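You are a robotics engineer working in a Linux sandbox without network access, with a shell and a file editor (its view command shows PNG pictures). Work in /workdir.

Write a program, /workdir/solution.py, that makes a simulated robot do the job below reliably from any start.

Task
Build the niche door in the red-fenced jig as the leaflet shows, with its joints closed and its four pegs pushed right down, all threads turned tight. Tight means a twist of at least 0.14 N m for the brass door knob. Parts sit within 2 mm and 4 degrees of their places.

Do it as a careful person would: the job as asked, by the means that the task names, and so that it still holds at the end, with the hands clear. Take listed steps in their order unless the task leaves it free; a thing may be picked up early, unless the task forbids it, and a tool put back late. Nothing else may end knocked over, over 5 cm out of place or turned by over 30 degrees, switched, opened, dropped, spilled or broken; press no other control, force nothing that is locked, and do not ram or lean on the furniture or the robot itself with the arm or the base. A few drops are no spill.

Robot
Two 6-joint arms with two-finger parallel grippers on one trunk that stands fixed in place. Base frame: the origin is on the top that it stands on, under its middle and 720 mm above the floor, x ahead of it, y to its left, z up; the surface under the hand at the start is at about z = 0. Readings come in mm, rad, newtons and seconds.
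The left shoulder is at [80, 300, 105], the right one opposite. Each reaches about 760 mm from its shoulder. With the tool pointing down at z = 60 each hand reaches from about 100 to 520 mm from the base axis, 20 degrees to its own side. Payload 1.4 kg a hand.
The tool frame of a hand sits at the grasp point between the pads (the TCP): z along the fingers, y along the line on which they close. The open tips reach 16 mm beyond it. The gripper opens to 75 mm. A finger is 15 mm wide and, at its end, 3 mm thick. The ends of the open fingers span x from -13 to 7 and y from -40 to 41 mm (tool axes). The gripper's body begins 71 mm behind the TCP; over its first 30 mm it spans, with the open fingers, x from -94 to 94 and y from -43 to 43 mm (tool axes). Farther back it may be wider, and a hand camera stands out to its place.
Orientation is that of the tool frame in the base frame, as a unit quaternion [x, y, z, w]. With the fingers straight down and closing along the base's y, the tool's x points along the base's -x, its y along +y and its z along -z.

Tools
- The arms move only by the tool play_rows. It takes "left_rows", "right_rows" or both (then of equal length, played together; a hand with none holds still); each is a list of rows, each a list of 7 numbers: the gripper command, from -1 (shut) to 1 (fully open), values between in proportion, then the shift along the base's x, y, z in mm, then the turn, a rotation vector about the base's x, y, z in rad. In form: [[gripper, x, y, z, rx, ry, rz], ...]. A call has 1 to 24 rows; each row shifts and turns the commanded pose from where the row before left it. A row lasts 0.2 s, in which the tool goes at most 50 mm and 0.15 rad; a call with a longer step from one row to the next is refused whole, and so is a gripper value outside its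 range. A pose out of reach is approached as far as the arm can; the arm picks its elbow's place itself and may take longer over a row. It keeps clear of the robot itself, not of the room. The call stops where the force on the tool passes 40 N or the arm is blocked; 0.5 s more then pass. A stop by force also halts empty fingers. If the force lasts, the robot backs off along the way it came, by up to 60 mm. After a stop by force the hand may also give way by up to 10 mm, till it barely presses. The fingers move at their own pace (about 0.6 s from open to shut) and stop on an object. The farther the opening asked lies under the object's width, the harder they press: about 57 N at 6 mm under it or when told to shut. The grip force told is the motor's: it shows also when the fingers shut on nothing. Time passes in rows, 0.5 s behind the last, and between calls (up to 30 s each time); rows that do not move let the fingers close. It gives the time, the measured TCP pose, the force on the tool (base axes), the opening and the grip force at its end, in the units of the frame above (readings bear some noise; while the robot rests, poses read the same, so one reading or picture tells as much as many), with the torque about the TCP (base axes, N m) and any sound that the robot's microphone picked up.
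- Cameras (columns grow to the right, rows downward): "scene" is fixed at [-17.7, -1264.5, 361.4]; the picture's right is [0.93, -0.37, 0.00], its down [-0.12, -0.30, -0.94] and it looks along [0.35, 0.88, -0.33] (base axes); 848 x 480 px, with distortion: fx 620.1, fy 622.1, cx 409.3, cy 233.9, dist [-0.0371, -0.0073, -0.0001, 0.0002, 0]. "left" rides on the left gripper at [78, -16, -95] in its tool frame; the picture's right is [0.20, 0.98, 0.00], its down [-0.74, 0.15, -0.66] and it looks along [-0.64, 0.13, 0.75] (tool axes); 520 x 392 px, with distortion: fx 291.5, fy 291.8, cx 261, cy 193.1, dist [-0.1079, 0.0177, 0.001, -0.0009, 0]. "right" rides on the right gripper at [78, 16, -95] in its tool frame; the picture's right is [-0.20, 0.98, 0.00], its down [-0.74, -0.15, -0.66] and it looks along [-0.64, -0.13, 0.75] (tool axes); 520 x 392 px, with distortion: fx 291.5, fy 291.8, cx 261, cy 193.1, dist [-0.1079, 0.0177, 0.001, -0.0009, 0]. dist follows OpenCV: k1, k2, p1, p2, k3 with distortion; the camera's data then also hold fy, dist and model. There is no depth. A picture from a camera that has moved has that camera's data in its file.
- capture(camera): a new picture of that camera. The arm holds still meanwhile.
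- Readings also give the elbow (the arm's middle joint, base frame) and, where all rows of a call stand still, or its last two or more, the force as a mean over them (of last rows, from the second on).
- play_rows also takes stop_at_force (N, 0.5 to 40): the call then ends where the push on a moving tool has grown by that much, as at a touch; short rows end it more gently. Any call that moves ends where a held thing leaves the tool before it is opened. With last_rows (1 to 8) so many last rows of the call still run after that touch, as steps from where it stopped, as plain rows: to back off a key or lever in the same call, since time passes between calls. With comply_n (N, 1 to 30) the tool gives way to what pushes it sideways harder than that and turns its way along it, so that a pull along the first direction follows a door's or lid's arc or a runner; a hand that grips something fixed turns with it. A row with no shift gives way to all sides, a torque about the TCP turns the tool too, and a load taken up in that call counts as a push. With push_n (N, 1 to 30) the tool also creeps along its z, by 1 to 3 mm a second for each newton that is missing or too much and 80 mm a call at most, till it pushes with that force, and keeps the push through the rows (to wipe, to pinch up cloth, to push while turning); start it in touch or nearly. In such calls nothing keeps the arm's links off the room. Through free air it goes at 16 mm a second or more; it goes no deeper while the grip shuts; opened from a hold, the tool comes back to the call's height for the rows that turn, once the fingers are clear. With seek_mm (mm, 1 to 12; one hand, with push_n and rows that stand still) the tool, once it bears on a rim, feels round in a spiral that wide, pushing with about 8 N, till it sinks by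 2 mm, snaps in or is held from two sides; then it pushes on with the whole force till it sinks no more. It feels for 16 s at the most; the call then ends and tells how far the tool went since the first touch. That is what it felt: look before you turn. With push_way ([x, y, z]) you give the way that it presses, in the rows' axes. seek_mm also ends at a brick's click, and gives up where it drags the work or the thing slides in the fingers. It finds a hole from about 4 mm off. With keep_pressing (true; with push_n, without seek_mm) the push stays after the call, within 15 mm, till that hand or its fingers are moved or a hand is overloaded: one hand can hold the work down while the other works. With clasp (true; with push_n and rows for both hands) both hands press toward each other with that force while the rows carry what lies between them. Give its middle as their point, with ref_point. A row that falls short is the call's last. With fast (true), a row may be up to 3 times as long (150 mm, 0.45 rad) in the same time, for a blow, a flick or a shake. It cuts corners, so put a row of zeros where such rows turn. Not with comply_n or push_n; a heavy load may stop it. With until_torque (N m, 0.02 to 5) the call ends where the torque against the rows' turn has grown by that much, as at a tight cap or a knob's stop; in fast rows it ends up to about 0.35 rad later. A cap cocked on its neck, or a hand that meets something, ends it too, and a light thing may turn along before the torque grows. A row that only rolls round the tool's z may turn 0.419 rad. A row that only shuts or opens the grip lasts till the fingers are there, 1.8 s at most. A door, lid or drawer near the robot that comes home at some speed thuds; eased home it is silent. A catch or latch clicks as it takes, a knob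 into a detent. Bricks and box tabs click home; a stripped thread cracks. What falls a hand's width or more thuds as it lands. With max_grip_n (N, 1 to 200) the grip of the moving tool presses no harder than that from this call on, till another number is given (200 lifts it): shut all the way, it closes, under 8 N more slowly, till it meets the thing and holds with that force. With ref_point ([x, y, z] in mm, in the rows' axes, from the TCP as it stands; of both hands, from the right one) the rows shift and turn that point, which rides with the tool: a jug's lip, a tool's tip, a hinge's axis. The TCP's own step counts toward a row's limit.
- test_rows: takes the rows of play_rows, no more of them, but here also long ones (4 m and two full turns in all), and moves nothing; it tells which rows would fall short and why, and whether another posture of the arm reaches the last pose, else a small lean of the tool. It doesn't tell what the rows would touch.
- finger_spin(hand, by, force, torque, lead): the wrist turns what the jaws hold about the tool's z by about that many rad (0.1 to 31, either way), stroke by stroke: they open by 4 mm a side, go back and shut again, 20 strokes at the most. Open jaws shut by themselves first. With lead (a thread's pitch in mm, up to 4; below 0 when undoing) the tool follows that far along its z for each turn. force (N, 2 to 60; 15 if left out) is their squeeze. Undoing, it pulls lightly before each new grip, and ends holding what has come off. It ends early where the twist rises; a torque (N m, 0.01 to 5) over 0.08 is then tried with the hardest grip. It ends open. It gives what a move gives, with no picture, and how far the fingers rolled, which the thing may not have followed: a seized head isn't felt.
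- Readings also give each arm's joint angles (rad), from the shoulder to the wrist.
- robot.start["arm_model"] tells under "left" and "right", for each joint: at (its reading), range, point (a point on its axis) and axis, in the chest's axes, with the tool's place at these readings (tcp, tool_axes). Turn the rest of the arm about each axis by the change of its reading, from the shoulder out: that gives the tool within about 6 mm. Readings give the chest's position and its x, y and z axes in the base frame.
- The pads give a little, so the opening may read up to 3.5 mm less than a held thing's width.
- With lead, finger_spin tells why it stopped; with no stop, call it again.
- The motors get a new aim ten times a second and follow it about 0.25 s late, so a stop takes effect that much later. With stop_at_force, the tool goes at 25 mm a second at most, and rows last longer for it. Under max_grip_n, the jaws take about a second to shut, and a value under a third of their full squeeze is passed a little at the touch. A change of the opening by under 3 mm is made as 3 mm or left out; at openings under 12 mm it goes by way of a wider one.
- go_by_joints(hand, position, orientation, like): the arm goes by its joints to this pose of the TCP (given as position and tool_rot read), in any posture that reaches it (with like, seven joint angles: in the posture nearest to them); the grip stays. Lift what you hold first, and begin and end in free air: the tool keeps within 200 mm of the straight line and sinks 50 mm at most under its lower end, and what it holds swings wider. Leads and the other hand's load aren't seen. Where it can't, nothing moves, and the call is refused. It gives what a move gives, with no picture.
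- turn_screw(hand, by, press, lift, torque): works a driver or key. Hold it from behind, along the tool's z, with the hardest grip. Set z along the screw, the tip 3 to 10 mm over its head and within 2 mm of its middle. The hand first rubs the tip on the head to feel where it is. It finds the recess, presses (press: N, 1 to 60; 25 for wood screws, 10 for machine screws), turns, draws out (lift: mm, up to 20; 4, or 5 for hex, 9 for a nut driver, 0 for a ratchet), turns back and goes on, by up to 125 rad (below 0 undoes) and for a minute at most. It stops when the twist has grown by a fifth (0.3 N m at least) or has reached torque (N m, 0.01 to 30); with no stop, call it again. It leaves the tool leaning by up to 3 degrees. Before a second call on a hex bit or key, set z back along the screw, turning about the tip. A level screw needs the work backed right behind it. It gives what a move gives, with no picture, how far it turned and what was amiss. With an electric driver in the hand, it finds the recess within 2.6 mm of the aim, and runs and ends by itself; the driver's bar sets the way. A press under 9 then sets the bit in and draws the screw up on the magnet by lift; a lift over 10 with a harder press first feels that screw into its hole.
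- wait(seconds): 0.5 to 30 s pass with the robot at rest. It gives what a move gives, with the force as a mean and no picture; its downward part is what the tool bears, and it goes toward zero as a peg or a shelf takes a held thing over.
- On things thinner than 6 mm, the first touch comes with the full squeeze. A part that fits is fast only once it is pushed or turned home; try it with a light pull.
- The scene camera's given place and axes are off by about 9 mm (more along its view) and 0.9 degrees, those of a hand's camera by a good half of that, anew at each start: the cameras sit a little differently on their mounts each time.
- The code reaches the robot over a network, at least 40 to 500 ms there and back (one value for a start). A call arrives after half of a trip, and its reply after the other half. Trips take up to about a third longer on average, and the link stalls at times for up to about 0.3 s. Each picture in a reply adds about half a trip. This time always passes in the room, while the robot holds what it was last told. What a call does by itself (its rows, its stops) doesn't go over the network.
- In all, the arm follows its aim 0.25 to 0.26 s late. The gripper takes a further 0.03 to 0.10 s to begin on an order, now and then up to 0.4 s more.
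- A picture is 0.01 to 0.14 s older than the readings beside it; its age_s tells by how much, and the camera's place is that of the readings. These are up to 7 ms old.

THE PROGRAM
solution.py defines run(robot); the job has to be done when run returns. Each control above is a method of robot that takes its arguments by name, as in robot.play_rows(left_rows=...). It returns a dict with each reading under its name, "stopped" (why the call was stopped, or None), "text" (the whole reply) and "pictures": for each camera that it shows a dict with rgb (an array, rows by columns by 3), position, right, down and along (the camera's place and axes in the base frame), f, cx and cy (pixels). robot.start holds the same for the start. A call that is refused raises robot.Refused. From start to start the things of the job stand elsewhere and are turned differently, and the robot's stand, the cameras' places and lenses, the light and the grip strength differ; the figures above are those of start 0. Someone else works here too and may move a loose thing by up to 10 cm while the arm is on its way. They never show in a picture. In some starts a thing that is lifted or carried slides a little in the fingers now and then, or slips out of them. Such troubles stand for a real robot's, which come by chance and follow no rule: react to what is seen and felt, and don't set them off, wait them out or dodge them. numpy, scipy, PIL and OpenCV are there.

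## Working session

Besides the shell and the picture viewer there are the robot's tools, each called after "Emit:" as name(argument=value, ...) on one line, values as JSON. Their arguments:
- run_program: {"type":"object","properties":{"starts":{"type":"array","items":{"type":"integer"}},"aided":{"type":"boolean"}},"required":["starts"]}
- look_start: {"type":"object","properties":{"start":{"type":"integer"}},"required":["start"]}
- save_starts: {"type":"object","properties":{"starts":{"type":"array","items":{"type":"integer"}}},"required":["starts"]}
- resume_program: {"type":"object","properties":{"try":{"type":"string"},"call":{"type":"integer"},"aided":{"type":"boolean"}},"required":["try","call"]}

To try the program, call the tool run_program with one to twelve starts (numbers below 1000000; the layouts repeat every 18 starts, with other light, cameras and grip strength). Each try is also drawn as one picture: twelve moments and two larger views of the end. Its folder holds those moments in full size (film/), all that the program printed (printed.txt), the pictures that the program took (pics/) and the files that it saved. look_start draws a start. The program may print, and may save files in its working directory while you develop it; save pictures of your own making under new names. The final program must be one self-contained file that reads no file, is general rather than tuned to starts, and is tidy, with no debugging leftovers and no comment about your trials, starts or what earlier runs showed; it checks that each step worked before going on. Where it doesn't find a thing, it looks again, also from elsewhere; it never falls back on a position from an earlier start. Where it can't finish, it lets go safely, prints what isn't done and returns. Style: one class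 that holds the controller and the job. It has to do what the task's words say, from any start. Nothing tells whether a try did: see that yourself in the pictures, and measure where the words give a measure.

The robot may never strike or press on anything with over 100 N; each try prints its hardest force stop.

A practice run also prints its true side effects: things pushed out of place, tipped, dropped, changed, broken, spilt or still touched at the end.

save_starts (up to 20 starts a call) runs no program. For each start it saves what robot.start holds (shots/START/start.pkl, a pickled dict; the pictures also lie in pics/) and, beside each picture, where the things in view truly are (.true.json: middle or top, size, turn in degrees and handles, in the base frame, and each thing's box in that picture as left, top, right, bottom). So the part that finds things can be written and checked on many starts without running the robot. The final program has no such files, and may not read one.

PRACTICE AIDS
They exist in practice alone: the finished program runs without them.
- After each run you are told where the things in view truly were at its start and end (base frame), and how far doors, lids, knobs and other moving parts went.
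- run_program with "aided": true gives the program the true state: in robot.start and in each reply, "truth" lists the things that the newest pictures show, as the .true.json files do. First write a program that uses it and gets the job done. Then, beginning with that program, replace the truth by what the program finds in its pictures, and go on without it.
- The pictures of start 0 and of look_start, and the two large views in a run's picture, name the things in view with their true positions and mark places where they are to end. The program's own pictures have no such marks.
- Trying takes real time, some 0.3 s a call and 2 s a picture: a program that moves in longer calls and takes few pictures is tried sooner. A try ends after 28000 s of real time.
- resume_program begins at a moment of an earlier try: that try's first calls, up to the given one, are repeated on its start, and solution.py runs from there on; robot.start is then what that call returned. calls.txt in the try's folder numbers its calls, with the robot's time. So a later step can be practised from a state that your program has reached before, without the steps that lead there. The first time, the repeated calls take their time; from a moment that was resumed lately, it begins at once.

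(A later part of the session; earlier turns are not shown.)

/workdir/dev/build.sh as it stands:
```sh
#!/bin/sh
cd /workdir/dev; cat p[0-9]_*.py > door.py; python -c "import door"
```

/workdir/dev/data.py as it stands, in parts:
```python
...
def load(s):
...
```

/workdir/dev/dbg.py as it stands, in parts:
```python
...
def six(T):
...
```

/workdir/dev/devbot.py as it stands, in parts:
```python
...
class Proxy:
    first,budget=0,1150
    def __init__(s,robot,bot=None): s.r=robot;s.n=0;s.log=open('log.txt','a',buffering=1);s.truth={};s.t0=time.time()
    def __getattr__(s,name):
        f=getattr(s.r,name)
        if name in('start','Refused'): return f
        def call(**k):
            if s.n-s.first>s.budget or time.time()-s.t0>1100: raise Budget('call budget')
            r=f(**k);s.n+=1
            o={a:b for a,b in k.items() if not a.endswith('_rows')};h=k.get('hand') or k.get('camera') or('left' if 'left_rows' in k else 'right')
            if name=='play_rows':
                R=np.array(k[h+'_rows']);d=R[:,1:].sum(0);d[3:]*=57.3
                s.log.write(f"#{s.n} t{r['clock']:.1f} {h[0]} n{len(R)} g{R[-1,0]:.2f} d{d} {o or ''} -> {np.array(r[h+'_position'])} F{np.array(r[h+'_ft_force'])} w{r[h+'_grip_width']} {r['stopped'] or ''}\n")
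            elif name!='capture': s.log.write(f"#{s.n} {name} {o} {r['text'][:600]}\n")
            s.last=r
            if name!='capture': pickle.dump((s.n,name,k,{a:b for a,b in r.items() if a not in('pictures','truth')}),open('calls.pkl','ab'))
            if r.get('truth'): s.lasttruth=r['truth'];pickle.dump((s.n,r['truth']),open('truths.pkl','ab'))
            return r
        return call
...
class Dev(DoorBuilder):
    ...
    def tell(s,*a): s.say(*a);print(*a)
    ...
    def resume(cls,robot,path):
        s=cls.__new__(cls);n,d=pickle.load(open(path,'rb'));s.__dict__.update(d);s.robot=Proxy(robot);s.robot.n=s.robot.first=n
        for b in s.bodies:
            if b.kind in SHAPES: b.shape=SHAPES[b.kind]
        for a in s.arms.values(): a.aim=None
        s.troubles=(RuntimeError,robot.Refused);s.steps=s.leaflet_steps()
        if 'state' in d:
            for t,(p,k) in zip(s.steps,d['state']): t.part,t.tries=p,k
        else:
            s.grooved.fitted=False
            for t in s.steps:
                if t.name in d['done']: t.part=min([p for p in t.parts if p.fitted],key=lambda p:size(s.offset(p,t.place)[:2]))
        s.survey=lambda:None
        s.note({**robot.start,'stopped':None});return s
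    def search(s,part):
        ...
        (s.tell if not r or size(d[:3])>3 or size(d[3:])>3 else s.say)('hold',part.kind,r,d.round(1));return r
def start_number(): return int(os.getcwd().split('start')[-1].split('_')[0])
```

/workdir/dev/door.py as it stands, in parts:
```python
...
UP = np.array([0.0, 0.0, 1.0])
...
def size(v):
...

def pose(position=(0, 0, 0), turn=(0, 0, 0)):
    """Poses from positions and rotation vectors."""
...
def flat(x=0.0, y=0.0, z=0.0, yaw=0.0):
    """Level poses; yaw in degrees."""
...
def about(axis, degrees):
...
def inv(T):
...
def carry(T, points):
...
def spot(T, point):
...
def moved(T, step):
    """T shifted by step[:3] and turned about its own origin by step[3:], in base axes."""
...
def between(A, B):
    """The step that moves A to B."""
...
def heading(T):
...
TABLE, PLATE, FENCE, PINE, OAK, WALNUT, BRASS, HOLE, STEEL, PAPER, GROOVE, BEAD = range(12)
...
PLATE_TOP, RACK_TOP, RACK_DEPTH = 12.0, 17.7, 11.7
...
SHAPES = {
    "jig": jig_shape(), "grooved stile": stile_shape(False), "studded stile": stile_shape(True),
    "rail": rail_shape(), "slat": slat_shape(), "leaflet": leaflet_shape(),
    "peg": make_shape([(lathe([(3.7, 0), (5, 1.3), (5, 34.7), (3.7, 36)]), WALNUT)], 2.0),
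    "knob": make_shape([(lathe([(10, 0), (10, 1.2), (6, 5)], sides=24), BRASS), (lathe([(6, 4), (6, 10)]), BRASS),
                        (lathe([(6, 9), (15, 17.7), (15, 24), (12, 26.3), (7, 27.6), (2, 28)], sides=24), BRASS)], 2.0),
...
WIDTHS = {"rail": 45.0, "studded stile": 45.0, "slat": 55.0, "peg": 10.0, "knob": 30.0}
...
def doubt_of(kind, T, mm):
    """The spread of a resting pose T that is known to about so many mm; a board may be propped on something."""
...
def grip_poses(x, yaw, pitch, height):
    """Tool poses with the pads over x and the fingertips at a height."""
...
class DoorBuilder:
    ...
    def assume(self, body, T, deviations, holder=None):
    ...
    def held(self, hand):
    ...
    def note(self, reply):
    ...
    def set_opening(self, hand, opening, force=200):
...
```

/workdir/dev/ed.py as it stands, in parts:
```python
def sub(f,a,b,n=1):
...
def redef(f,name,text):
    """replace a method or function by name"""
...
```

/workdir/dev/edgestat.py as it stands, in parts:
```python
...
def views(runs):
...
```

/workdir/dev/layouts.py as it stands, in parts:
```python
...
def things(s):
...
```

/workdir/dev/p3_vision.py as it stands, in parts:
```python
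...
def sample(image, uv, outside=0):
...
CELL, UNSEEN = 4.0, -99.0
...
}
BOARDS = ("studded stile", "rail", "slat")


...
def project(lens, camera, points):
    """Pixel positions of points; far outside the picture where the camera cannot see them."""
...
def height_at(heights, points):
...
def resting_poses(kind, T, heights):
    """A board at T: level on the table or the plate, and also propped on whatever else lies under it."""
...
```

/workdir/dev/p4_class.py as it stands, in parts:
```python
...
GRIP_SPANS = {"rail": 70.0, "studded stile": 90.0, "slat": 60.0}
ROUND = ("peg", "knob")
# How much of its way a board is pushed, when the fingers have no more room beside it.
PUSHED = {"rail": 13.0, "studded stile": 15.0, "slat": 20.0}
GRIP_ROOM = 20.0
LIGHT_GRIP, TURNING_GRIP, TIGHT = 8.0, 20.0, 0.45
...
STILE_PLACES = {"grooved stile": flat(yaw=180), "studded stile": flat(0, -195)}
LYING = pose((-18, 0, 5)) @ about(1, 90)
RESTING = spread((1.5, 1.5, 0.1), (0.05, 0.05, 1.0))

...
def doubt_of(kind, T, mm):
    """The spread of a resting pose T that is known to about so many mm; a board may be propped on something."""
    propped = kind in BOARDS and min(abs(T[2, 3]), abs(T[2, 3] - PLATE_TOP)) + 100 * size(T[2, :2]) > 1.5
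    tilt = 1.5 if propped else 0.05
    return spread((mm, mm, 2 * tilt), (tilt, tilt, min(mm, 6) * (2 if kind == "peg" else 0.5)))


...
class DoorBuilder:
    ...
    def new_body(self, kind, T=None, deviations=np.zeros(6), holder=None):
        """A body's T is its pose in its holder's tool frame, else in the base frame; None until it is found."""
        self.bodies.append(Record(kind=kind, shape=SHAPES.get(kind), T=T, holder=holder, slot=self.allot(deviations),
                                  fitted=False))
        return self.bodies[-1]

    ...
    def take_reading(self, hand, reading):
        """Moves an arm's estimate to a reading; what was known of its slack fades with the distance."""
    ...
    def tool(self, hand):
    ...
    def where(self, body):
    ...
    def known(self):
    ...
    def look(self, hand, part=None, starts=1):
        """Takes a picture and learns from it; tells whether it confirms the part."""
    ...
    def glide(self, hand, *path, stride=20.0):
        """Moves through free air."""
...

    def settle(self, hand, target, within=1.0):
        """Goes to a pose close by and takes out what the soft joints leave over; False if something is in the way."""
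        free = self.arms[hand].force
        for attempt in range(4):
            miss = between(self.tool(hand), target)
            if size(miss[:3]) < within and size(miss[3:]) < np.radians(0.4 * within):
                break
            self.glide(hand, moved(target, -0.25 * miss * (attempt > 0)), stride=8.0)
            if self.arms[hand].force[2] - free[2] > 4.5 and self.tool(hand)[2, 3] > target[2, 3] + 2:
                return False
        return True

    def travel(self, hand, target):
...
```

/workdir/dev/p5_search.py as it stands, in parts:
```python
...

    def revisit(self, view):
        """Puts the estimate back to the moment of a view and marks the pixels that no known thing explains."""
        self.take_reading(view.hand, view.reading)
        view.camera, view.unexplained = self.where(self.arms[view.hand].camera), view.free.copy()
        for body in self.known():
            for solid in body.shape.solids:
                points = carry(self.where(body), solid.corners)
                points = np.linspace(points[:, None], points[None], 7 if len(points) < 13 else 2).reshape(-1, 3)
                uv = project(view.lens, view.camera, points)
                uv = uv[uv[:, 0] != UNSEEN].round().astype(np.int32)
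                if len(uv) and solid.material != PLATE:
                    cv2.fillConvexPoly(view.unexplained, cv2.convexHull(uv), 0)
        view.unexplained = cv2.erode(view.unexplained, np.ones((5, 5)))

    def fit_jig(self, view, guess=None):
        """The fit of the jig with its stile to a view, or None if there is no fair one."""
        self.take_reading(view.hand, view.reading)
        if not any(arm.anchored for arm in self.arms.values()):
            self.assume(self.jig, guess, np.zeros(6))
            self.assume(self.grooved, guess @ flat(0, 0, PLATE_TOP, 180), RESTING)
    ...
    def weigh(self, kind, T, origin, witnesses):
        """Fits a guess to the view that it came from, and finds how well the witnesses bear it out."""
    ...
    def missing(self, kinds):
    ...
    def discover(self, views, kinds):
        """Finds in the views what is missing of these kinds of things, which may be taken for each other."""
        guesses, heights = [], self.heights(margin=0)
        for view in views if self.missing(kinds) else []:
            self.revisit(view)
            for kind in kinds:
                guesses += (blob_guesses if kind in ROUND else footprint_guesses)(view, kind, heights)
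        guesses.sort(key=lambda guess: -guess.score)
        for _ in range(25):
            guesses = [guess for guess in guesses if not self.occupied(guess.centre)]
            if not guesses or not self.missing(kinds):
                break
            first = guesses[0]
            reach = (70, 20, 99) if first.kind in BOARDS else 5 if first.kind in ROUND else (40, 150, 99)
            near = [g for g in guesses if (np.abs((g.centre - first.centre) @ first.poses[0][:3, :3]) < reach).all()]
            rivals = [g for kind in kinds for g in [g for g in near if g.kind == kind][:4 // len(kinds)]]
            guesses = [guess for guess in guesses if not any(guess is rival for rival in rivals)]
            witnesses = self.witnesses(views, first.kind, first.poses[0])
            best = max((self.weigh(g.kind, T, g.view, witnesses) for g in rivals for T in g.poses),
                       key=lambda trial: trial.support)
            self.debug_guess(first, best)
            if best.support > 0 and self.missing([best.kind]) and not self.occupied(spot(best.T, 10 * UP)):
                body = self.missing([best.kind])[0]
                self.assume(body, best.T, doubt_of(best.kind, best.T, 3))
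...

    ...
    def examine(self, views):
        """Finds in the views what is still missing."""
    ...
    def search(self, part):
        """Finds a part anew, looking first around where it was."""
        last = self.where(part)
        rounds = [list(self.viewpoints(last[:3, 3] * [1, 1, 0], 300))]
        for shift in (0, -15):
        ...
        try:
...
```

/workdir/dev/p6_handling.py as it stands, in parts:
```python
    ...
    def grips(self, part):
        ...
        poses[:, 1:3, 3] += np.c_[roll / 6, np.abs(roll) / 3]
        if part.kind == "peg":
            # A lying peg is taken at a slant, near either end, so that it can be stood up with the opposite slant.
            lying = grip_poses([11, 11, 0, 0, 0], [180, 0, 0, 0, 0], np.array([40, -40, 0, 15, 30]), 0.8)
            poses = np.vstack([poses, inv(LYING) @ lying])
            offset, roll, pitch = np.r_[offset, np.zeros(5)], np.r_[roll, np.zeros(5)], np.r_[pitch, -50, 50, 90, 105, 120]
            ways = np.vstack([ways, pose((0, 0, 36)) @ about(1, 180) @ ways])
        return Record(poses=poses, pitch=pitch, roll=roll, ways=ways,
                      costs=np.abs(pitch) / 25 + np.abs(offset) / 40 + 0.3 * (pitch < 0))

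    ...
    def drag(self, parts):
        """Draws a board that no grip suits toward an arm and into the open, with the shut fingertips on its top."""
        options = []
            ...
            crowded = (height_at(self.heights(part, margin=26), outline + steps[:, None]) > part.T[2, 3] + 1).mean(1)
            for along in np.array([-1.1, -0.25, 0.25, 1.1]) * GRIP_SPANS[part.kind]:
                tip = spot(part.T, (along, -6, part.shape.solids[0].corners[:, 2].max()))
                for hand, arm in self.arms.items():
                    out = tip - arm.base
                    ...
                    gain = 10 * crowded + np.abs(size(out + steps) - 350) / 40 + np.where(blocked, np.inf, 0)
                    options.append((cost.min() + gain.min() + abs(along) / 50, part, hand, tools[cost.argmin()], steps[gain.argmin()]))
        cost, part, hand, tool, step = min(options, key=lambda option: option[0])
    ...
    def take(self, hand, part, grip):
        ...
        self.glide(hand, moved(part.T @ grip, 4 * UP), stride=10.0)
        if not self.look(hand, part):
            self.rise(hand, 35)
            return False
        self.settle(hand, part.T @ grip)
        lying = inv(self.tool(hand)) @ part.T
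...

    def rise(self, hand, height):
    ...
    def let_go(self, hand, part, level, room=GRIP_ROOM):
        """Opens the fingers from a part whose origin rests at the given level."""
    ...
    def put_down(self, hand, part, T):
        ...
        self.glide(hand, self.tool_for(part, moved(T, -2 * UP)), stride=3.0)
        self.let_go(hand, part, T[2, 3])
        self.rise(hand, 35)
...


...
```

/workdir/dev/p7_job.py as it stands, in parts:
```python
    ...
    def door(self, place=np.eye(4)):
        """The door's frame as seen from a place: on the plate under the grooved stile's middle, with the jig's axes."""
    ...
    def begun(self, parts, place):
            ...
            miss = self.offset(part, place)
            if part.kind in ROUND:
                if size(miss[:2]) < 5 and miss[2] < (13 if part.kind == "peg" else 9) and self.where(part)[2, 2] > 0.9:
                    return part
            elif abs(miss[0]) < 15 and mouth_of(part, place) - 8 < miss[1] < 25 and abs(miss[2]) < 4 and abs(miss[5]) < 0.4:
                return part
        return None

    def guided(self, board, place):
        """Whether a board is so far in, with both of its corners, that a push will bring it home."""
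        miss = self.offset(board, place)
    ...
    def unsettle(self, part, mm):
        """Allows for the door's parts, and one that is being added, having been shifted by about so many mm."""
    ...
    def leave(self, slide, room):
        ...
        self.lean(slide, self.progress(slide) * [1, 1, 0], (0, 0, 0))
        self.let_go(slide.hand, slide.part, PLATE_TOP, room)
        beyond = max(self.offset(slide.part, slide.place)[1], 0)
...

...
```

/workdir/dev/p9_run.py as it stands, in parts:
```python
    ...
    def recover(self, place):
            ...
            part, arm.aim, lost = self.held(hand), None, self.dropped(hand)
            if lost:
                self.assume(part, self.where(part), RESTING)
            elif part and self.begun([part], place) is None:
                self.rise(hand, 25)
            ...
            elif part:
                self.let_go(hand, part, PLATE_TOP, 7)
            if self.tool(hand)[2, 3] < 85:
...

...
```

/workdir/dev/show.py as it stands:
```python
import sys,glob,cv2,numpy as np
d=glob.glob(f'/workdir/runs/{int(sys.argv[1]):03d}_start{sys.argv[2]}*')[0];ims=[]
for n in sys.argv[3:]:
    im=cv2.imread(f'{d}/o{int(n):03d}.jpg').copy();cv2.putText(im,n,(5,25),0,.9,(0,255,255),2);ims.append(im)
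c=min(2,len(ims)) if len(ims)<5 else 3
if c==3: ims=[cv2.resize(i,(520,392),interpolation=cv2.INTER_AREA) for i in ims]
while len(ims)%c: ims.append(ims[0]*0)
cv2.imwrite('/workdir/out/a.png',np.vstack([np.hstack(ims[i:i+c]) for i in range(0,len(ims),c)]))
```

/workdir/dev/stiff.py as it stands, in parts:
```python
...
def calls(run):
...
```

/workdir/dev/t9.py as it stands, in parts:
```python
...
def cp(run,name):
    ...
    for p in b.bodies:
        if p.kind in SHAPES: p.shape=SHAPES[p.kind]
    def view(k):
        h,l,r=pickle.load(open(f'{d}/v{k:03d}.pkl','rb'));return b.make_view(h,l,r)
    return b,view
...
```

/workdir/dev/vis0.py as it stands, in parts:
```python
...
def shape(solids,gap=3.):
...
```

```bash
cd /workdir; export OMP_NUM_THREADS=1 OPENBLAS_NUM_THREADS=1; grep "^#3\(6[6-9]\|7[0-7]\) \|^#4\(2[6-9]\|3[0-3]\) " runs/028_start14/log.txt | grep -v look | tr -s ' ' | cut -c1-170; python - <<'E'
import sys;sys.path.insert(0,'dev')
import pickle,numpy as np
from t9 import *
f=open('runs/028_start14/calls.pkl','rb')
b,view=cp('028_start14','studdedstile');print(b.arms['right'].limits.T, b.arms['right'].error[:6])
while 1:
    try:n,name,k,r=pickle.load(f)
    except EOFError:break
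    if n in(358,362,369,371,372,373,374,386,389,429,431): print(n,np.array(r['right_joint angles'])[JOINTS],r['text'][:0], 'reach' in r['text'])
E
```

```text
#366 t636.5 r n14 g0.73 d[ 30.32 3.85 -14.89 -7.06 5.42 65. ] -> [ 491.9 -665.6 70. ] F[ 2. -3.3 0.3] w65.1 
#368 t637.8 r n2 g0.73 d[ 1.16 0.21 -8.3 0.5 0.41 -0.05] -> [ 492. -665.9 60.9] F[-1.2 1.2 -0.6] w65.1 
#369 t638.9 r n3 g0.73 d[ 0.99 0.11 -25.35 -0.48 -0.12 -0.11] -> [ 492.6 -667.2 34. ] F[ 0.6 -1.2 0.4] w65.1 
#371 t639.9 r n1 g0.73 d[-0.21 1. -3.09 -0.37 -0.13 -0.12] -> [ 492.4 -665.8 29. ] F[ 1.2 -1.6 0.3] w65.1 
#372 t640.7 r n1 g0.73 d[-0.02 -0.3 1.42 -0.03 -0.21 -0.19] -> [ 491.9 -665.9 30. ] F[ 1.7 -0.6 -0.1] w65.1 
#373 t641.5 r n1 g0.73 d[ 0.35 -0.21 0.67 0.14 0.11 0.16] -> [ 491.9 -665.8 29.7] F[ 0. -1.2 -0.1] w65.1 
#374 t642.3 r n1 g0.73 d[ 0.35 -0.29 0.89 0.06 0.09 0.14] -> [ 493.8 -667.9 38.9] F[-1.4 1.7 -0.1] w65.1 
#375 t643.4 r n1 g-1.00 d[0. 0. 0. 0. 0. 0.] {'max_grip_n': 200} -> [ 494.9 -667.9 41.7] F[-1.4 2. 1.2] w0.0 
#376 t644.6 r n1 g0.73 d[0. 0. 0. 0. 0. 0.] {'max_grip_n': 200} -> [ 494.1 -666.8 36.7] F[-0.7 0.2 -0.3] w64.9 
#377 t645.8 r n3 g0.73 d[-0.02 0.49 35. 0. -0. 0. ] -> [ 493.7 -665.8 71.9] F[-2.8 4.2 -0.9] w64.9 
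#426 t727.7 r n15 g0.73 d[ 82.28 -121.02 -85.26 -8.58 -6.46 56.95] -> [ 484.2 -672.1 68.9] F[-3. 3.3 -1.1] w64.9 
#428 t729.0 r n2 g0.73 d[ 0.7 -1.01 -8.49 0.07 0.17 -0.21] -> [ 485.2 -671.8 60. ] F[-0.1 2. -0.3] w64.9 
#429 t730.3 r n3 g0.73 d[ -0.33 -1.64 -25.59 -0.17 -0.01 -0.41] -> [ 485. -673.7 29.8] F[ 3.5 -3.5 0.6] w64.9 
#431 t731.2 r n1 g0.73 d[ 0.22 0.2 1.72 -0.22 -0.07 -0.02] -> [ 485.2 -673.2 30.5] F[ 1.7 -2.5 -0.1] w64.9 
#432 t732.7 r n1 g-1.00 d[0. 0. 0. 0. 0. 0.] {'max_grip_n': 200} -> [ 484.2 -672.7 32.5] F[ 0.2 -1.4 0.5] w44.7 
#433 t733.7 r n2 g-1.00 d[ 0.02 0.29 20. 0. -0. 0. ] -> [ 481.4 -670.8 46. ] F[-1.7 0.9 -1.3] w44.7 
[[-2.58 -1.54  0.54 -1.54  0.03 -2.06]
 [ 3.02  2.06  3.05  1.54  3.11  2.06]] [ 0.   -0.    0.    0.    0.03  0.02]
358 [-0.73  0.86  1.07  0.48  1.54 -0.03]  False
362 [-0.76  0.64  1.48  0.3   1.52 -0.05]  False
369 [-0.8   0.98  0.8   0.98  1.02 -1.2 ]  False
371 [-0.79  0.97  0.84  0.95  1.03 -1.2 ]  False
372 [-0.79  0.95  0.87  0.92  1.03 -1.19]  False
373 [-0.79  0.95  0.87  0.92  1.03 -1.19]  False
374 [-0.79  0.96  0.81  0.96  1.03 -1.2 ]  False
386 [-0.65  0.91  0.98  0.5   1.54 -0.02]  False
389 [-0.65  0.73  1.31  0.34  1.54 -0.03]  False
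429 [-0.82  1.    0.77  1.02  1.   -1.26]  False
431 [-0.81  0.99  0.79  1.    1.01 -1.25]  False
```

```bash
cd /workdir; python dev/show.py 28 14 355 370 379 383 397 430
```

```text
(no output)
```

View /workdir/out/a.png

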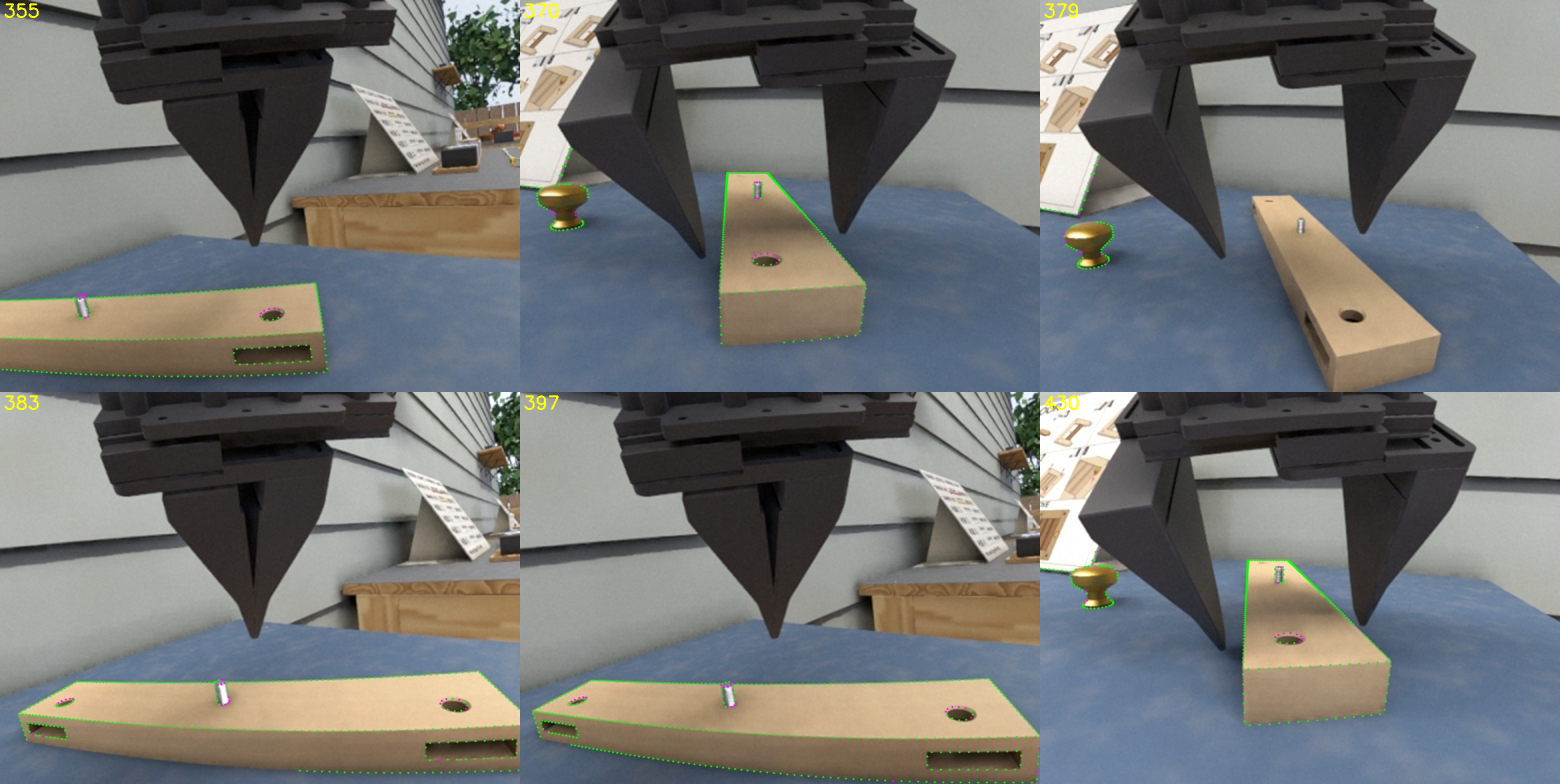

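```bash
cd /workdir/dev; export OMP_NUM_THREADS=1 OPENBLAS_NUM_THREADS=1; cat ed.py; cat tr.py; cat t14.py; python - <<'E'
from ed import *
redef('p4_class.py','settle','''    def settle(self, hand, target, within=1.0):
        """Goes to a pose close by and takes out what the soft joints leave over; tells whether it came near."""
        free = self.arms[hand].force
        for attempt, bound in enumerate(within * np.array([1, 1, 1, 1.5, 2.5, 2.5])):
            miss = between(self.tool(hand), target)
            if size(miss[:3]) < bound and size(miss[3:]) < np.radians(0.4 * bound):
                break
            self.glide(hand, moved(target, -0.25 * miss * (attempt > 0)), stride=8.0)
            if self.arms[hand].force[2] - free[2] > 4.5 and self.tool(hand)[2, 3] > target[2, 3] + 2:
                break
        return size(between(self.tool(hand), target)[:3]) < 4
''')
sub('devbot.py','time.time()-s.t0>1100','time.time()-s.t0>3300')
sub('devbot.py','first,budget=0,1150','first,budget=0,1300')
E
grep -n "settle" p*.py | grep -v unsettle
```

```text
def sub(f,a,b,n=1):
    s=open('/workdir/dev/'+f).read();assert s.count(a)>=1,(f,a);open('/workdir/dev/'+f,'w').write(s.replace(a,b) if n==0 else s.replace(a,b,n))
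def redef(f,name,text):
    """replace a method or function by name"""
    import re
    s=open('/workdir/dev/'+f).read();m=re.search(r'^( *)def '+name+r'\(',s,re.M);assert m,(f,name)
    e=re.search(r'\n\n+(?='+m.group(1)+r'\S)' if m.group(1) else r'\n\n\n',s[m.end():]);end=m.end()+e.start() if e else len(s.rstrip('\n'))
    open('/workdir/dev/'+f,'w').write(s[:m.start()]+text.strip('\n')+s[end:])
"""tr.py RUNDIR n0 n1 : truth of the parts near the jig, per call, relative to the jig's nominal place"""
import pickle,sys
def truths(d):
    f=open(f'/workdir/runs/{d}/truths.pkl','rb')
    while True:
        try: yield pickle.load(f)
        except EOFError: return
if __name__=='__main__':
    last=None
    for n,T in truths(sys.argv[1]):
        if n>int(sys.argv[3]): break
        if n>=int(sys.argv[2]):
            o=[(t['name'].split()[-1][:4],[round(v,1) for v in t['centre']],t['yaw'],t['tilt']) for t in T if any(k in t['name'] for k in sys.argv[4:] or ['grooved','rail','slat'])]
            o=' '.join(f"{a}{b}{c:.0f}{'t%.0f'%d if d else ''}" for a,b,c,d in o).replace('.0','').replace(', ',',')
            if o!=last: print(n,o)
            last=o
"""offline planning over all layouts with truth: which carries are planned"""
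from data import *
import multiprocessing as mp
from t4 import state
def lying_fix(b,T):
    for t in T:
        if t['tilt']:
            p=min(b.pegs,key=lambda p:size(p.T[:2,3]-t['centre'][:2]));p.T=flat(*t['centre'][:2],0,float(os.environ.get('Y',t['yaw']+90)))@LYING
def job(s):
    st,V,T=load(s);b=DoorBuilder(Fake(st));with_truth(b,T);lying_fix(b,T);b.table_span=[f(p.T[1,3] for p in b.known()) for f in(min,max)];out=[]
    for name,parts,place,work in [(t.name,t.parts,t.place,t.work) for t in b.steps[:-1]]:
        free=[p for p in parts if not p.fitted];k=free[0].kind;D=b.door()
        if k in ROUND:
            turns=place@flat(yaw=np.arange(0,360,15));sw=-120*(k=='knob');goals=D@np.stack([moved(turns,20*UP),turns@flat(yaw=sw/2),turns@flat(yaw=sw)],1)
        else:
            gaps={'rail':(42,0),'slat':(211.2+place[1,3],20),'studded stile':(43,15)}[k];goals=np.array([[D@pose((0,-g,0))@place for g in gaps]])
        o=''
        for i in range(5):
            p=b.plan(free,goals,k=='knob')
            if p is None: o+='NONE%s'%[six(q.T)[[0,1,5]].round() for q in free];break
            pit=np.degrees(np.arccos(min(1,-(p.part.T@p.way@p.hold)[2,2])))
            o+=p.hand[0].upper()+('%.0f'%pit if pit>25 else '')
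            if p.rest is None: o+=('!%.0f'%p.cost if p.cost>6 else '');break
            p.part.T=p.rest
        else: o+='LOOP'
        q=p.part if p else free[0];q.T=D@place;q.fitted=True;out.append(o)
    print(s-18,*out,flush=True)
if __name__=='__main__': mp.Pool(2).map(job,[int(a)+18 for a in sys.argv[1:]] or range(18,36),1)
p4_class.py:280:    def settle(self, hand, target, within=1.0):
p6_handling.py:147:            self.settle(hand, moved(tool, 4 * UP), within=2.0)
p6_handling.py:176:        self.settle(hand, moved(part.T @ grip, 30 * UP), within=2.0)
p6_handling.py:181:        self.settle(hand, part.T @ grip)
p6_handling.py:220:        self.settle(hand, self.tool_for(part, moved(T, 4 * UP)), within=1.2)
p7_job.py:84:            self.settle(hand, self.tool_for(part, self.door() @ pose(start + 10 * UP) @ place), within=1.2)
p7_job.py:91:            self.settle(hand, slide.door @ pose(start + 3 * UP) @ slide.home)
p7_job.py:230:        self.settle(hand, door @ pose((0, gap - 9, 0)) @ slide.home, within=1.5)
p8_pegs.py:20:                self.settle(hand, self.tool_for(part, self.door(place) @ moved(place, (rim + 7) * UP)), within=0.7)
p8_pegs.py:31:        self.settle(slide.hand, slide.door @ pose(aim + (rim + 2) * UP) @ slide.home, within=0.8)
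p8_pegs.py:86:        self.settle(hand, knob.T @ hold)
```

```bash
cd /workdir/dev; export OMP_NUM_THREADS=1 OPENBLAS_NUM_THREADS=1; python - <<'E'
from ed import *
# attitudes
sub('p4_class.py','LYING = pose((-18, 0, 5)) @ about(1, 90)\n','')
sub('p3_vision.py','BOARDS = ("studded stile", "rail", "slat")\n','''BOARDS, ROUND = ("studded stile", "rail", "slat"), ("peg", "knob")
# The ways in which a part can rest on level ground: upright, on its side, on its head.
ATTITUDES = {"peg": np.array([np.eye(4), pose((-18, 0, 5)) @ about(1, 90)]),
             "knob": np.array([np.eye(4), pose((-19, 0, 9.6)) @ about(1, 74), pose(28 * UP) @ about(1, 180)])}
''')
sub('p4_class.py','ROUND = ("peg", "knob")\n','')
sub('p6_handling.py','LYING','ATTITUDES["peg"][1]',0)
sub('t14.py','@LYING','@ATTITUDES["peg"][1]')
s=open('p3_vision.py').read()
s=s.rstrip('\n')+'''


def fallen_guess(views, part, heights, random):
    """Poses around where a part was lost at which it would cover the most of its colour, also on top of other things."""
    kind, count = part.kind, 40000 if part.kind == "peg" else 8000
    x, y = (part.last[:2, 3] + 45 * random.normal(size=(count, 2))).T
    yaws = random.uniform(0, 360, count) if kind in ROUND else heading(part.last) + 18 * random.normal(size=count)
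    attitudes = ATTITUDES.get(kind, np.eye(4)[None])
    classes = random.integers(len(attitudes), size=count)
    tries = flat(x, y, 0, yaws) @ attitudes[classes]
    points = carry(tries, random.choice(part.shape.points, (50, 2)).mean(1))
    levels = np.quantile(height_at(heights, points), 0.7, axis=1, method="nearest")
    tries[:, 2, 3] += levels
    points[..., 2] += levels[:, None]
    scores = -size(tries[:, :2, 3] - part.last[:2, 3]) / 2000
    for view in views:
        own = view.masks[{"peg": "walnut", "knob": "brass"}.get(kind, "wood")]
        signs = np.where(own, view.vacant if kind in ROUND else view.unexplained, -0.3 if kind in ROUND else -1) * view.free
        shown = project(view.lens, view.camera, points).reshape(count // 100, -1, 2)
        scores += sample(signs.astype(np.float32), shown).reshape(count, -1).mean(1) / len(views)
    poses, centre = [], points[scores.argmax()].mean(0)
    for _ in range(20):
        best = scores.argmax()
        T = tries[best]
        poses.append(T if kind in ROUND else resting_poses(kind, flat(x[best], y[best], 0, yaws[best]), heights)[-1])
        scores[(classes == classes[best]) & (np.abs(points - points[best]).max((1, 2)) < 12)] = -np.inf
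    return Record(kind=kind, view=None, score=9 * (kind in ROUND), centre=centre, poses=poses)


'''
open('p3_vision.py','w').write(s)
redef('p5_search.py','revisit','''    def revisit(self, view):
        """Puts the estimate back to the moment of a view and marks the pixels that known things leave open.

        Unexplained pixels show no known thing; vacant ones may also show the bare wood or the fence.
        """
        self.take_reading(view.hand, view.reading)
        view.camera = self.where(self.arms[view.hand].camera)
        masks = {(PLATE,): view.free.copy(), (PLATE, FENCE, PINE, OAK, BEAD): view.free.copy()}
        for body in self.known():
            for solid in body.shape.solids:
                points = carry(self.where(body), solid.corners)
                points = np.linspace(points[:, None], points[None], 7 if len(points) < 13 else 2).reshape(-1, 3)
                uv = project(view.lens, view.camera, points)
                uv = uv[uv[:, 0] != UNSEEN].round().astype(np.int32)
                for spared, mask in masks.items():
                    if len(uv) and solid.material not in spared:
                        cv2.fillConvexPoly(mask, cv2.convexHull(uv), 0)
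        view.unexplained, view.vacant = (cv2.erode(mask, np.ones((5, 5))) for mask in masks.values())
''')
sub('p5_search.py','''        guesses.sort(key=lambda guess: -guess.score)
        for _ in range(25):''','''        guesses += [fallen_guess(views, part, heights, self.random) for part in self.missing(kinds) if part.last is not None]
        guesses.sort(key=lambda guess: -guess.score)
        for _ in range(25):''')
sub('p5_search.py','''            best = max((self.weigh(g.kind, T, g.view, witnesses) for g in rivals for T in g.poses),''','''            best = max((self.weigh(g.kind, T, g.view or [*witnesses, *views][0], witnesses) for g in rivals for T in g.poses),''')
sub('p4_class.py','fitted=False))','fitted=False, last=None))')
sub('p5_search.py','''        last = self.where(part)
''','''        last = part.last = self.where(part)
''')
sub('p4_class.py','(2 if kind == "peg" else 0.5)','(2 if kind in ROUND else 0.5)')
sub('p6_handling.py','''        self.settle(hand, part.T @ grip)
        lying''','''        if not self.settle(hand, part.T @ grip):
            self.rise(hand, 35)
            return False
        lying''')
sub('p6_handling.py','''        if not self.look(hand, part):
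            self.rise(hand, 35)
            return False
        if not self.settle(hand, part.T @ grip):''','''        if not (self.look(hand, part) and self.settle(hand, part.T @ grip)):''')
sub('p6_handling.py','''            for along in np.array([-1.1, -0.25, 0.25, 1.1]) * GRIP_SPANS[part.kind]:
                tip = spot(part.T, (along, -6, part.shape.solids[0].corners[:, 2].max()))
''','''            for tip in carry(part.T, DRAG_SPOTS[part.kind] * np.array([[1, 1, 1], [-1, 1, 1]])):
''')
sub('p6_handling.py','gain.min() + abs(along) / 50','gain.min()')
sub('p6_handling.py','with the shut fingertips on its top."""','with the shut fingertips on one of its ends."""')
sub('p4_class.py','GRIP_ROOM = 20.0','''# Where the fingertips find a hold for dragging a board: in a peg's hole, or else on its top.
DRAG_SPOTS = {"rail": (91.3, -1, 13), "studded stile": (103, 6.5, 19), "slat": (68, -6, 16)}
GRIP_ROOM = 20.0''')
sub('devbot.py',"            if b.kind in SHAPES: b.shape=SHAPES[b.kind]\n","            if b.kind in SHAPES: b.shape=SHAPES[b.kind]\n            b.last=getattr(b,'last',None)\n")
sub('t9.py',"        if p.kind in SHAPES: p.shape=SHAPES[p.kind]\n","        if p.kind in SHAPES: p.shape=SHAPES[p.kind]\n        p.last=getattr(p,'last',None)\n")
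E
./build.sh; cat > t23.py <<'E'
"""t23.py RUN CP lastxyzyaw views...: offline search for the held (lost) part"""
from t9 import *
b,view=cp(sys.argv[1],sys.argv[2]);p=next(p for p in b.known() if p.holder)
p.last=b.where(p);print('last',six(p.last));p.T=p.holder=None
b.debug_guess=lambda g,t:print('  guess',g.kind,round(g.score,2),g.centre.round(),len(g.poses),'->',six(t.T).round(1),round(t.support))
t=time.time();b.examine([view(int(k)) for k in sys.argv[3:]]);print(p.T is not None and six(p.T),time.time()-t)
E
python t23.py 028_start1 slat2_1 218 223 225;python t23.py 028_start1 slat2_1 230 232 234 239
```

```text
last [ 305.35 -184.91   52.93   -0.13    0.39  108.67]
last [ 305.35 -184.91   52.93   -0.13    0.39  108.67]
  guess slat 0 [ 281. -142.   41.] 20 -> [ 291.3 -157.8   32.    -0.2    1.   114. ] 742
[ 291.68 -158.24   31.35   -0.27    0.07  114.45] 18.94014835357666Traceback (most recent call last):
  File "/workdir/dev/t23.py", line 6, in <module>
    t=time.time();b.examine([view(int(k)) for k in sys.argv[3:]]);print(p.T is not None and six(p.T),time.time()-t)
                  ~~~~~~~~~^^^^^^^^^^^^^^^^^^^^^^^^^^^^^^^^^^^^^^
  File "/workdir/dev/door.py", line 1106, in examine
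    self.discover(views, kinds)
    ~~~~~~~~~~~~~^^^^^^^^^^^^^^
  File "/workdir/dev/door.py", line 1085, in discover
    self.debug_guess(first, best)
    ~~~~~~~~~~~~~~~~^^^^^^^^^^^^^
  File "/workdir/dev/t23.py", line 5, in <lambda>
    b.debug_guess=lambda g,t:print('  guess',g.kind,round(g.score,2),g.centre.round(),len(g.poses),'->',six(t.T).round(1),round(t.support))
                                                                                                                          ~~~~~^^^^^^^^^^^
OverflowError: cannot convert float infinity to integer
```

```bash
cd /workdir/dev; export OMP_NUM_THREADS=1 OPENBLAS_NUM_THREADS=1; python - <<'E'
from ed import *
sub('p6_handling.py','''        if part.kind == "peg":
            # A lying peg is taken at a slant, near either end, so that it can be stood up with the opposite slant.
            lying = grip_poses([11, 11, 0, 0, 0], [180, 0, 0, 0, 0], np.array([40, -40, 0, 15, 30]), 0.8)
            poses = np.vstack([poses, inv(ATTITUDES["peg"][1]) @ lying])
            offset, roll, pitch = np.r_[offset, np.zeros(5)], np.r_[roll, np.zeros(5)], np.r_[pitch, -50, 50, 90, 105, 120]
            ways = np.vstack([ways, pose((0, 0, 36)) @ about(1, 180) @ ways])
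''','''        if part.kind in ROUND:
            # A lying part is taken near its top at a slant, so that the opposite slant stands it up; or just to move it.
            top, height = (11, 0.8) if part.kind == "peg" else (1, 5)
            lying = grip_poses([top, top, 0, 0, 0], [180, 0, 0, 0, 0], np.array([40, -40, 0, 15, 30]), height)
            poses = np.vstack([poses, inv(ATTITUDES[part.kind][1]) @ lying])
            offset, roll, pitch = np.r_[offset, np.zeros(5)], np.r_[roll, np.zeros(5)], np.r_[pitch, -50, 50, 90, 105, 120]
        if part.kind == "peg":
            ways = np.vstack([ways, pose((0, 0, 36)) @ about(1, 180) @ ways])
''')
sub('p6_handling.py','''        if part.kind == "peg":
            places = np.vstack([places, places @ ATTITUDES["peg"][1]])''','''        if part.kind in ROUND:
            places = np.vstack([places, places @ ATTITUDES[part.kind][1]])''')
redef('p6_handling.py','let_go','''    def let_go(self, hand, part, rest, room=GRIP_ROOM):
        """Opens the fingers from a part that rests as at the given pose, wherever it has got to on that level."""
        rest = moved(rest, between(rest, self.where(part)) * [1, 1, 0, 0, 0, 1])
        self.assume(part, rest, doubt_of(part.kind, rest, 2))
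        self.set_opening(hand, WIDTHS[part.kind] + room)
''')
sub('p6_handling.py','self.let_go(hand, part, T[2, 3])','self.let_go(hand, part, T)')
sub('p7_job.py','self.let_go(slide.hand, slide.part, PLATE_TOP, room)','self.let_go(slide.hand, slide.part, slide.door @ slide.place, room)')
sub('p9_run.py','self.let_go(hand, part, PLATE_TOP, 7)','self.let_go(hand, part, self.door() @ place, 7)')
sub('p9_run.py','''            if lost:
                self.search(part)''','''            if lost:
                self.unsettle(None, 2)
                self.search(part)''')
s=open('devbot.py').read()
s=s.replace("def start_number","""class Clumsy(Dev):
    '''drops what it carries: plan = {kind: number of drops}'''
    drops={};slip=False;rng=np.random.default_rng(int(time.time()));bias=.75
    def travel(s,hand,target):
        p=s.held(hand);s.slip=bool(p) and s.drops.get(p.kind,0)>0 and getattr(p,'n',0)<s.each
        try: super().travel(hand,target)
        finally: s.slip=False
    each=1
    def play(s,hand,steps,**o):
        if not s.slip or len(steps)<7: return super().play(hand,steps,**o)
        s.slip=False;p=s.held(hand);s.drops[p.kind]-=1;p.n=getattr(p,'n',0)+1
        at=carry(inv(s.door()),s.where(p)[:3,3]+np.cumsum(np.array(steps)[:,:3],0));ks=np.arange(3,len(steps)-1)
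        over=[k for k in ks if abs(at[k-1,0])<135 and -230<at[k-1,1]<50]
        k=s.rng.choice(over if over and s.rng.random()<s.bias else ks);first=max(k-20,0)
        if first: super().play(hand,steps[:first])
        g=min(1,(WIDTHS[p.kind]+14)/37.5-1);rows=[[-1,*map(float,x)] for x in steps[first:k]]+[[g,*map(float,x)] for x in steps[k:k+2]]+[[-1,0,0,0,0,0,0]]*4
        s.note(s.robot.play_rows(**{hand+'_rows':rows}));s.arms[hand].aim=None
        t=[t for t in getattr(s.robot,'lasttruth',[]) if p.kind.split()[0] in t['name']];t=min(t,key=lambda t:size(np.array(t['centre'][:2])-s.where(p)[:2,3])) if t else None
        raise RuntimeError(f"DROP {p.kind} w{s.arms[hand].opening} "+(f"{t['centre']} yaw {t['yaw']} tilt {t['tilt']}" if t else ''))
def start_number""")
open('devbot.py','w').write(s)
E
./build.sh; sed -i 's/round(t.support)/np.round(t.support)/' t23.py; python t23.py 028_start1 slat2_1 230 232 234 239; python t14.py; grep -n "checkpoint" ../runs/028_start17/log.txt
```

```text
last [ 305.35 -184.91   52.93   -0.13    0.39  108.67]
  guess slat 0 [ 281. -142.   41.] 20 -> [ 291.3 -157.8   32.    -0.2    1.   114. ] 742.0
[ 291.68 -158.24   31.35   -0.27    0.07  114.45] 18.95956063270569
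1 R R29R R R R28 R R R R40 R47 R
0 R R R R R R R L R R40 R32R
2 R35 RL L L L R L L L L RL
3 R R R R28R LR R L32 L R32 R32 R
4 R35 RL L L L R L L L L R32L
5 R35 RL L L L R L L L L RL
7 R35 R L L L R L L L L RL
6 R35 R L L L R L L L L R
8 R35 R L L L R L L L L32 RL
10 R R R LR LR R R L R32 R40 R47R
9 R35!7 RR L L L R L L L L RL
12 R35!6 RR L L L RL L L L L RL
11 R35 R L L LL RL L L L L32 RL
13 R35 R L L LL L L L L L32 RL
14 R R R LR LR NONE[array([ 592., -640.,   32.])] R L R R40 R
16 R35 R L L L R L L L L LL
15 R35 R L L L RL L L L L RL
17 R R35R R R LR R R R R LR40 RR
159:checkpoint rail1 call 48
204:checkpoint rail2 call 78
278:checkpoint slat1 call 135
398:checkpoint slat2 call 207
559:checkpoint slat3 call 301
725:checkpoint rail1_1 call 407
744:checkpoint studdedstile call 419
837:checkpoint peg1 call 477
894:checkpoint peg2 call 516
```

```bash
cd /workdir/dev; export OMP_NUM_THREADS=1 OPENBLAS_NUM_THREADS=1; cat >> t23.py <<'E'
E
sed -i 's/^t=time.time();b.examine/w=b.weigh\ndef weigh(kind,T,o,ws):\n    r=w(kind,T,o,ws)\n    if os.environ.get("V"): print("     ",six(T).round(),"->",six(r.T).round(1),np.round(r.support),len(ws))\n    return r\nb.weigh=weigh\nt=time.time();b.examine/' t23.py; V=1 python t23.py 028_start1 slat2_1 218 223 225
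```

```text
last [ 305.35 -184.91   52.93   -0.13    0.39  108.67]
      [ 276. -125.   25.   -0.   18.  108.] -> [ 277.  -124.4   27.     0.3   17.8  111.8] -inf 3
      [ 271. -118.   23.    0.   17.  115.] -> [ 277.  -124.4   27.5    0.    16.9  112.1] -inf 3
      [ 283. -125.   25.   11.   15.  126.] -> [ 283.2 -124.9   25.1   10.6   15.3  125.5] -inf 3
      [ 272. -124.   25.   -0.   18.   90.] -> [ 271.9 -124.3   25.    -0.    18.3   90.2] -inf 3
      [ 289. -109.   22.    3.   15.  101.] -> [ 288.9 -108.8   21.8    3.1   15.2  100.9] -inf 3
      [ 283. -122.   23.    0.   17.   95.] -> [ 282.6 -121.7   23.5    0.    17.2   95.1] -inf 3
      [292. -94.  19.   0.  14.  77.] -> [291.9 -94.4  18.8   0.   13.9  76.8] -inf 3
      [279. -95.  19.   0.  14.  91.] -> [278.6 -95.2  18.8   0.   13.9  90.8] -inf 3
      [ 284. -117.   23.   -6.   16.   70.] -> [ 283.8 -117.4   23.5   -6.1   15.9   69.7] -inf 3
      [ 274. -132.   27.   10.   17.  120.] -> [ 273.5 -132.3   27.4    9.9   17.1  119.9] -inf 3
      [ 279. -110.   22.    5.   15.  109.] -> [ 279.5 -109.7   22.     5.1   14.7  109.2] -inf 3
      [287. -92.  19.   0.  14. 108.] -> [266.9 -98.4  20.4  -0.2  13.9 112.4] -inf 3
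      [ 285. -125.   25.   14.   14.  137.] -> [ 285.4 -125.4   24.9   14.3   14.   136.6] -inf 3
      [288. -89.  18.  -0.  13.  98.] -> [288.3 -88.9  17.9  -0.   13.3  97.6] -inf 3
      [ 278. -117.   23.   -4.   16.   85.] -> [ 278.3 -117.2   23.3   -3.9   16.3   85. ] -inf 3
      [276. -92.  19.   0.  14. 109.] -> [264.  -92.4  20.6  -0.2  13.8 112.4] -inf 3
      [ 286. -133.   28.    8.   18.  115.] -> [ 275.5 -125.9   27.5    6.7   17.   112.2] -inf 3
      [ 294. -115.   23.    5.   16.  108.] -> [ 277.4 -127.3   26.9    4.    15.9  112.1] -inf 3
      [ 297. -116.   23.    8.   15.  121.] -> [ 296.8 -116.1   23.1    8.    14.7  120.6] -inf 3
      [ 283. -118.   23.    0.   17.  114.] -> [ 278.2 -126.2   26.7   -0.1   16.8  112. ] -inf 3
  guess slat 0 [ 277. -135.   40.] 20 -> [ 277.  -124.4   27.     0.3   17.8  111.8] -inf
False 20.508323907852173
```

```bash
cd /workdir/dev; export OMP_NUM_THREADS=1 OPENBLAS_NUM_THREADS=1; python - <<'E'
from ed import *
sub('p3_vision.py','points = carry(tries, random.choice(part.shape.points, (50, 2)).mean(1))','points = carry(tries, np.array([0.85, 0.15]) @ random.choice(part.shape.points, (60, 2)))')
E
./build.sh;V=1 python t23.py 028_start1 slat2_1 218 223 225
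```

```text
last [ 305.35 -184.91   52.93   -0.13    0.39  108.67]
      [ 285. -142.   31.   10.   19.  115.] -> [ 285.  -141.5   30.6    9.5   19.4  115.2] -inf 3
      [ 284. -140.   30.    5.   20.  103.] -> [ 275.6 -124.5   26.3    4.9   19.1  111.5] -inf 3
      [ 292. -146.   31.   -0.    0.  120.] -> [ 292.  -157.5   31.1   -0.4    0.1  114.6] 687.0 3
      [ 272. -142.   31.    5.   21.  103.] -> [ 273.9 -122.3   27.1    6.    19.7  111.4] -inf 3
      [ 277. -139.   29.    0.   21.   95.] -> [ 277.3 -139.    28.9    0.    20.9   94.5] -inf 3
      [ 278. -136.   29.    7.   19.  110.] -> [ 274.6 -124.4   27.5    6.7   17.9  112. ] -inf 3
      [ 293. -140.   30.   15.   17.  132.] -> [ 293.  -139.9   30.    14.8   17.4  131.7] -inf 3
      [ 273. -154.   31.    0.   -0.   85.] -> [ 273.3 -153.5   31.3    0.    -0.    85.5] -inf 3
      [ 287. -150.   31.    0.   -0.  108.] -> [ 291.9 -157.6   31.    -0.4    0.1  114.5] 688.0 3
      [ 290. -132.   27.   10.   17.  121.] -> [ 290.3 -132.3   27.4   10.1   17.1  121.2] -inf 3
      [ 298. -150.   31.    0.   -0.  125.] -> [ 292.2 -157.6   31.    -0.4    0.1  114.7] 688.0 3
      [ 283. -125.   25.   11.   15.  126.] -> [ 283.2 -124.9   25.1   10.6   15.3  125.5] -inf 3
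      [ 295. -156.   31.    0.    0.  114.] -> [ 292.1 -157.8   31.    -0.4    0.1  114.6] 686.0 3
      [ 283. -153.   31.   -0.   -0.   95.] -> [ 282.6 -153.3   31.3   -0.    -0.    95.4] -inf 3
      [ 289. -128.   26.   14.   14.  136.] -> [ 288.7 -127.5   25.6   14.3   14.5  135.6] -inf 3
      [ 292. -163.   31.    0.    0.  106.] -> [ 292.1 -158.    31.    -0.4    0.1  114.5] 687.0 3
      [ 262. -134.   28.   -9.   18.   66.] -> [ 261.9 -134.2   28.    -8.9   18.4   66.3] -inf 3
      [ 301. -173.   31.    0.    0.  114.] -> [ 300.5 -173.5   31.3    0.     0.   114. ] -inf 3
      [ 267. -152.   31.    0.   -0.   92.] -> [ 267.1 -152.1   31.3    0.    -0.    91.7] -inf 3
      [ 302. -160.   31.    0.    0.  119.] -> [ 292.3 -157.9   31.    -0.4    0.1  114.6] 685.0 3
  guess slat 0 [ 287. -146.   37.] 20 -> [ 291.9 -157.6   31.    -0.4    0.1  114.5] 688.0
[ 291.63 -158.29   31.29   -0.26    0.1   114.46] 21.354230642318726
```

```bash
cd /workdir; cat > solution.py <<'E'
import sys
sys.path.insert(0,'/workdir/dev')
from devbot import *
def run(robot):
    Clumsy.drops={'peg':2,'knob':2};Clumsy.each=2
    b=Clumsy.resume(robot,'/workdir/runs/028_start17/cp_peg2.pkl');b.robot.budget=700
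    try: b.run()
    except Exception: b.tell(traceback.format_exc()[-600:])
E
```

```text
(no output)
```

Emit:
resume_program(try="028_start17", call=516, aided=true)

```text
start 17: the program ran to its end; ended at 1724 s after 291 calls; force stops 1, the hardest at 41 N; side effects: none; picture: runs/029_start17/film.png
truly, at the start (base frame, mm): studded door stile middle [337.0, -498.0, 15.0], turned -96.0 degrees; door rail middle [267.0, -588.0, 10.0], turned -3.0 degrees; door rail middle [375.0, -773.0, 10.0], turned -80.0 degrees; beadboard slat middle [199.0, -74.0, 8.0], turned -76.0 degrees; beadboard slat middle [261.0, 37.0, 8.0], turned 90.0 degrees; beadboard slat middle [273.0, 160.0, 8.0], turned 122.0 degrees; walnut peg middle [484.0, 88.0, 5.0], turned -87.0 degrees; walnut peg middle [378.0, -5.0, 18.0], turned 108.0 degrees; walnut peg middle [358.0, -56.0, 18.0], turned 17.0 degrees; walnut peg middle [313.0, -68.0, 18.0], turned 69.0 degrees; brass door knob middle [507.0, -429.0, 14.0], turned 47.0 degrees; grooved door stile middle [340.0, -167.0, 22.0], turned -90.0 degrees; leaflet middle [650.0, -234.0, 133.0], turned -90.0 degrees
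truly, at the end (base frame, mm): studded door stile middle [340.0, -364.0, 27.0], turned -89.0 degrees; door rail middle [442.0, -265.0, 22.0], turned 90.0 degrees; door rail middle [237.0, -268.0, 22.0], turned -90.0 degrees; beadboard slat middle [340.0, -213.0, 20.0], turned -89.0 degrees; beadboard slat middle [340.0, -263.0, 20.0], turned -89.0 degrees; beadboard slat middle [340.0, -313.0, 20.0], turned -89.0 degrees; walnut peg middle [484.0, 88.0, 5.0], turned -87.0 degrees; walnut peg middle [155.0, -104.0, 5.0], turned 75.0 degrees; walnut peg middle [236.0, -176.0, 32.0], turned 17.0 degrees; walnut peg middle [443.0, -173.0, 32.0], turned -162.0 degrees; brass door knob middle [507.0, -429.0, 14.0], turned 47.0 degrees; grooved door stile middle [340.0, -168.0, 22.0], turned -89.0 degrees
Trying again: DROP peg w0.0 [344.0, -74.0, 18.0] yaw 4.0 tilt 0.
search peg [330. -97.  46.]
found [ 339.  -76.    0.    0.   -0. -103.]
Trying again: DROP peg w0.0 [278.0, -151.0, 49.0] yaw -61.0 tilt 0.
search peg [ 256. -163.   52.]
found [ 272. -152.   31.    0.    0. -161.]
search peg [ 231. -174.   13.]
found [268. 364.   5.  14.  90.  12.]
peg [ 34.3 538.4  -8.7   1.6  90.   -1.5]
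Trying again: the right arm was stopped: stopped in row 3 (right hand): the force on the tool passed its limit at 41 N (the readings are from after the stop); the commanded pose is now the measured one.
hold peg False [ 0.  0.  0.  0. -0.  0.]
search peg [ 235. -176.    9.]
found [ 148. -150.    5. -179.   90.   58.]
peg [-82.8  27.9  -9.1  92.9  50.3 -92.9]
hold peg False [0. 0. 0. 0. 0. 0.]
Trying again: the peg does not show in the fingers.
Giving up: the step 'peg 2' keeps failing.
hold peg False [0. 0. 0. 0. 0. 0.]
Not done: peg 2, peg 3, peg 4, knob, door against the back fence.
```

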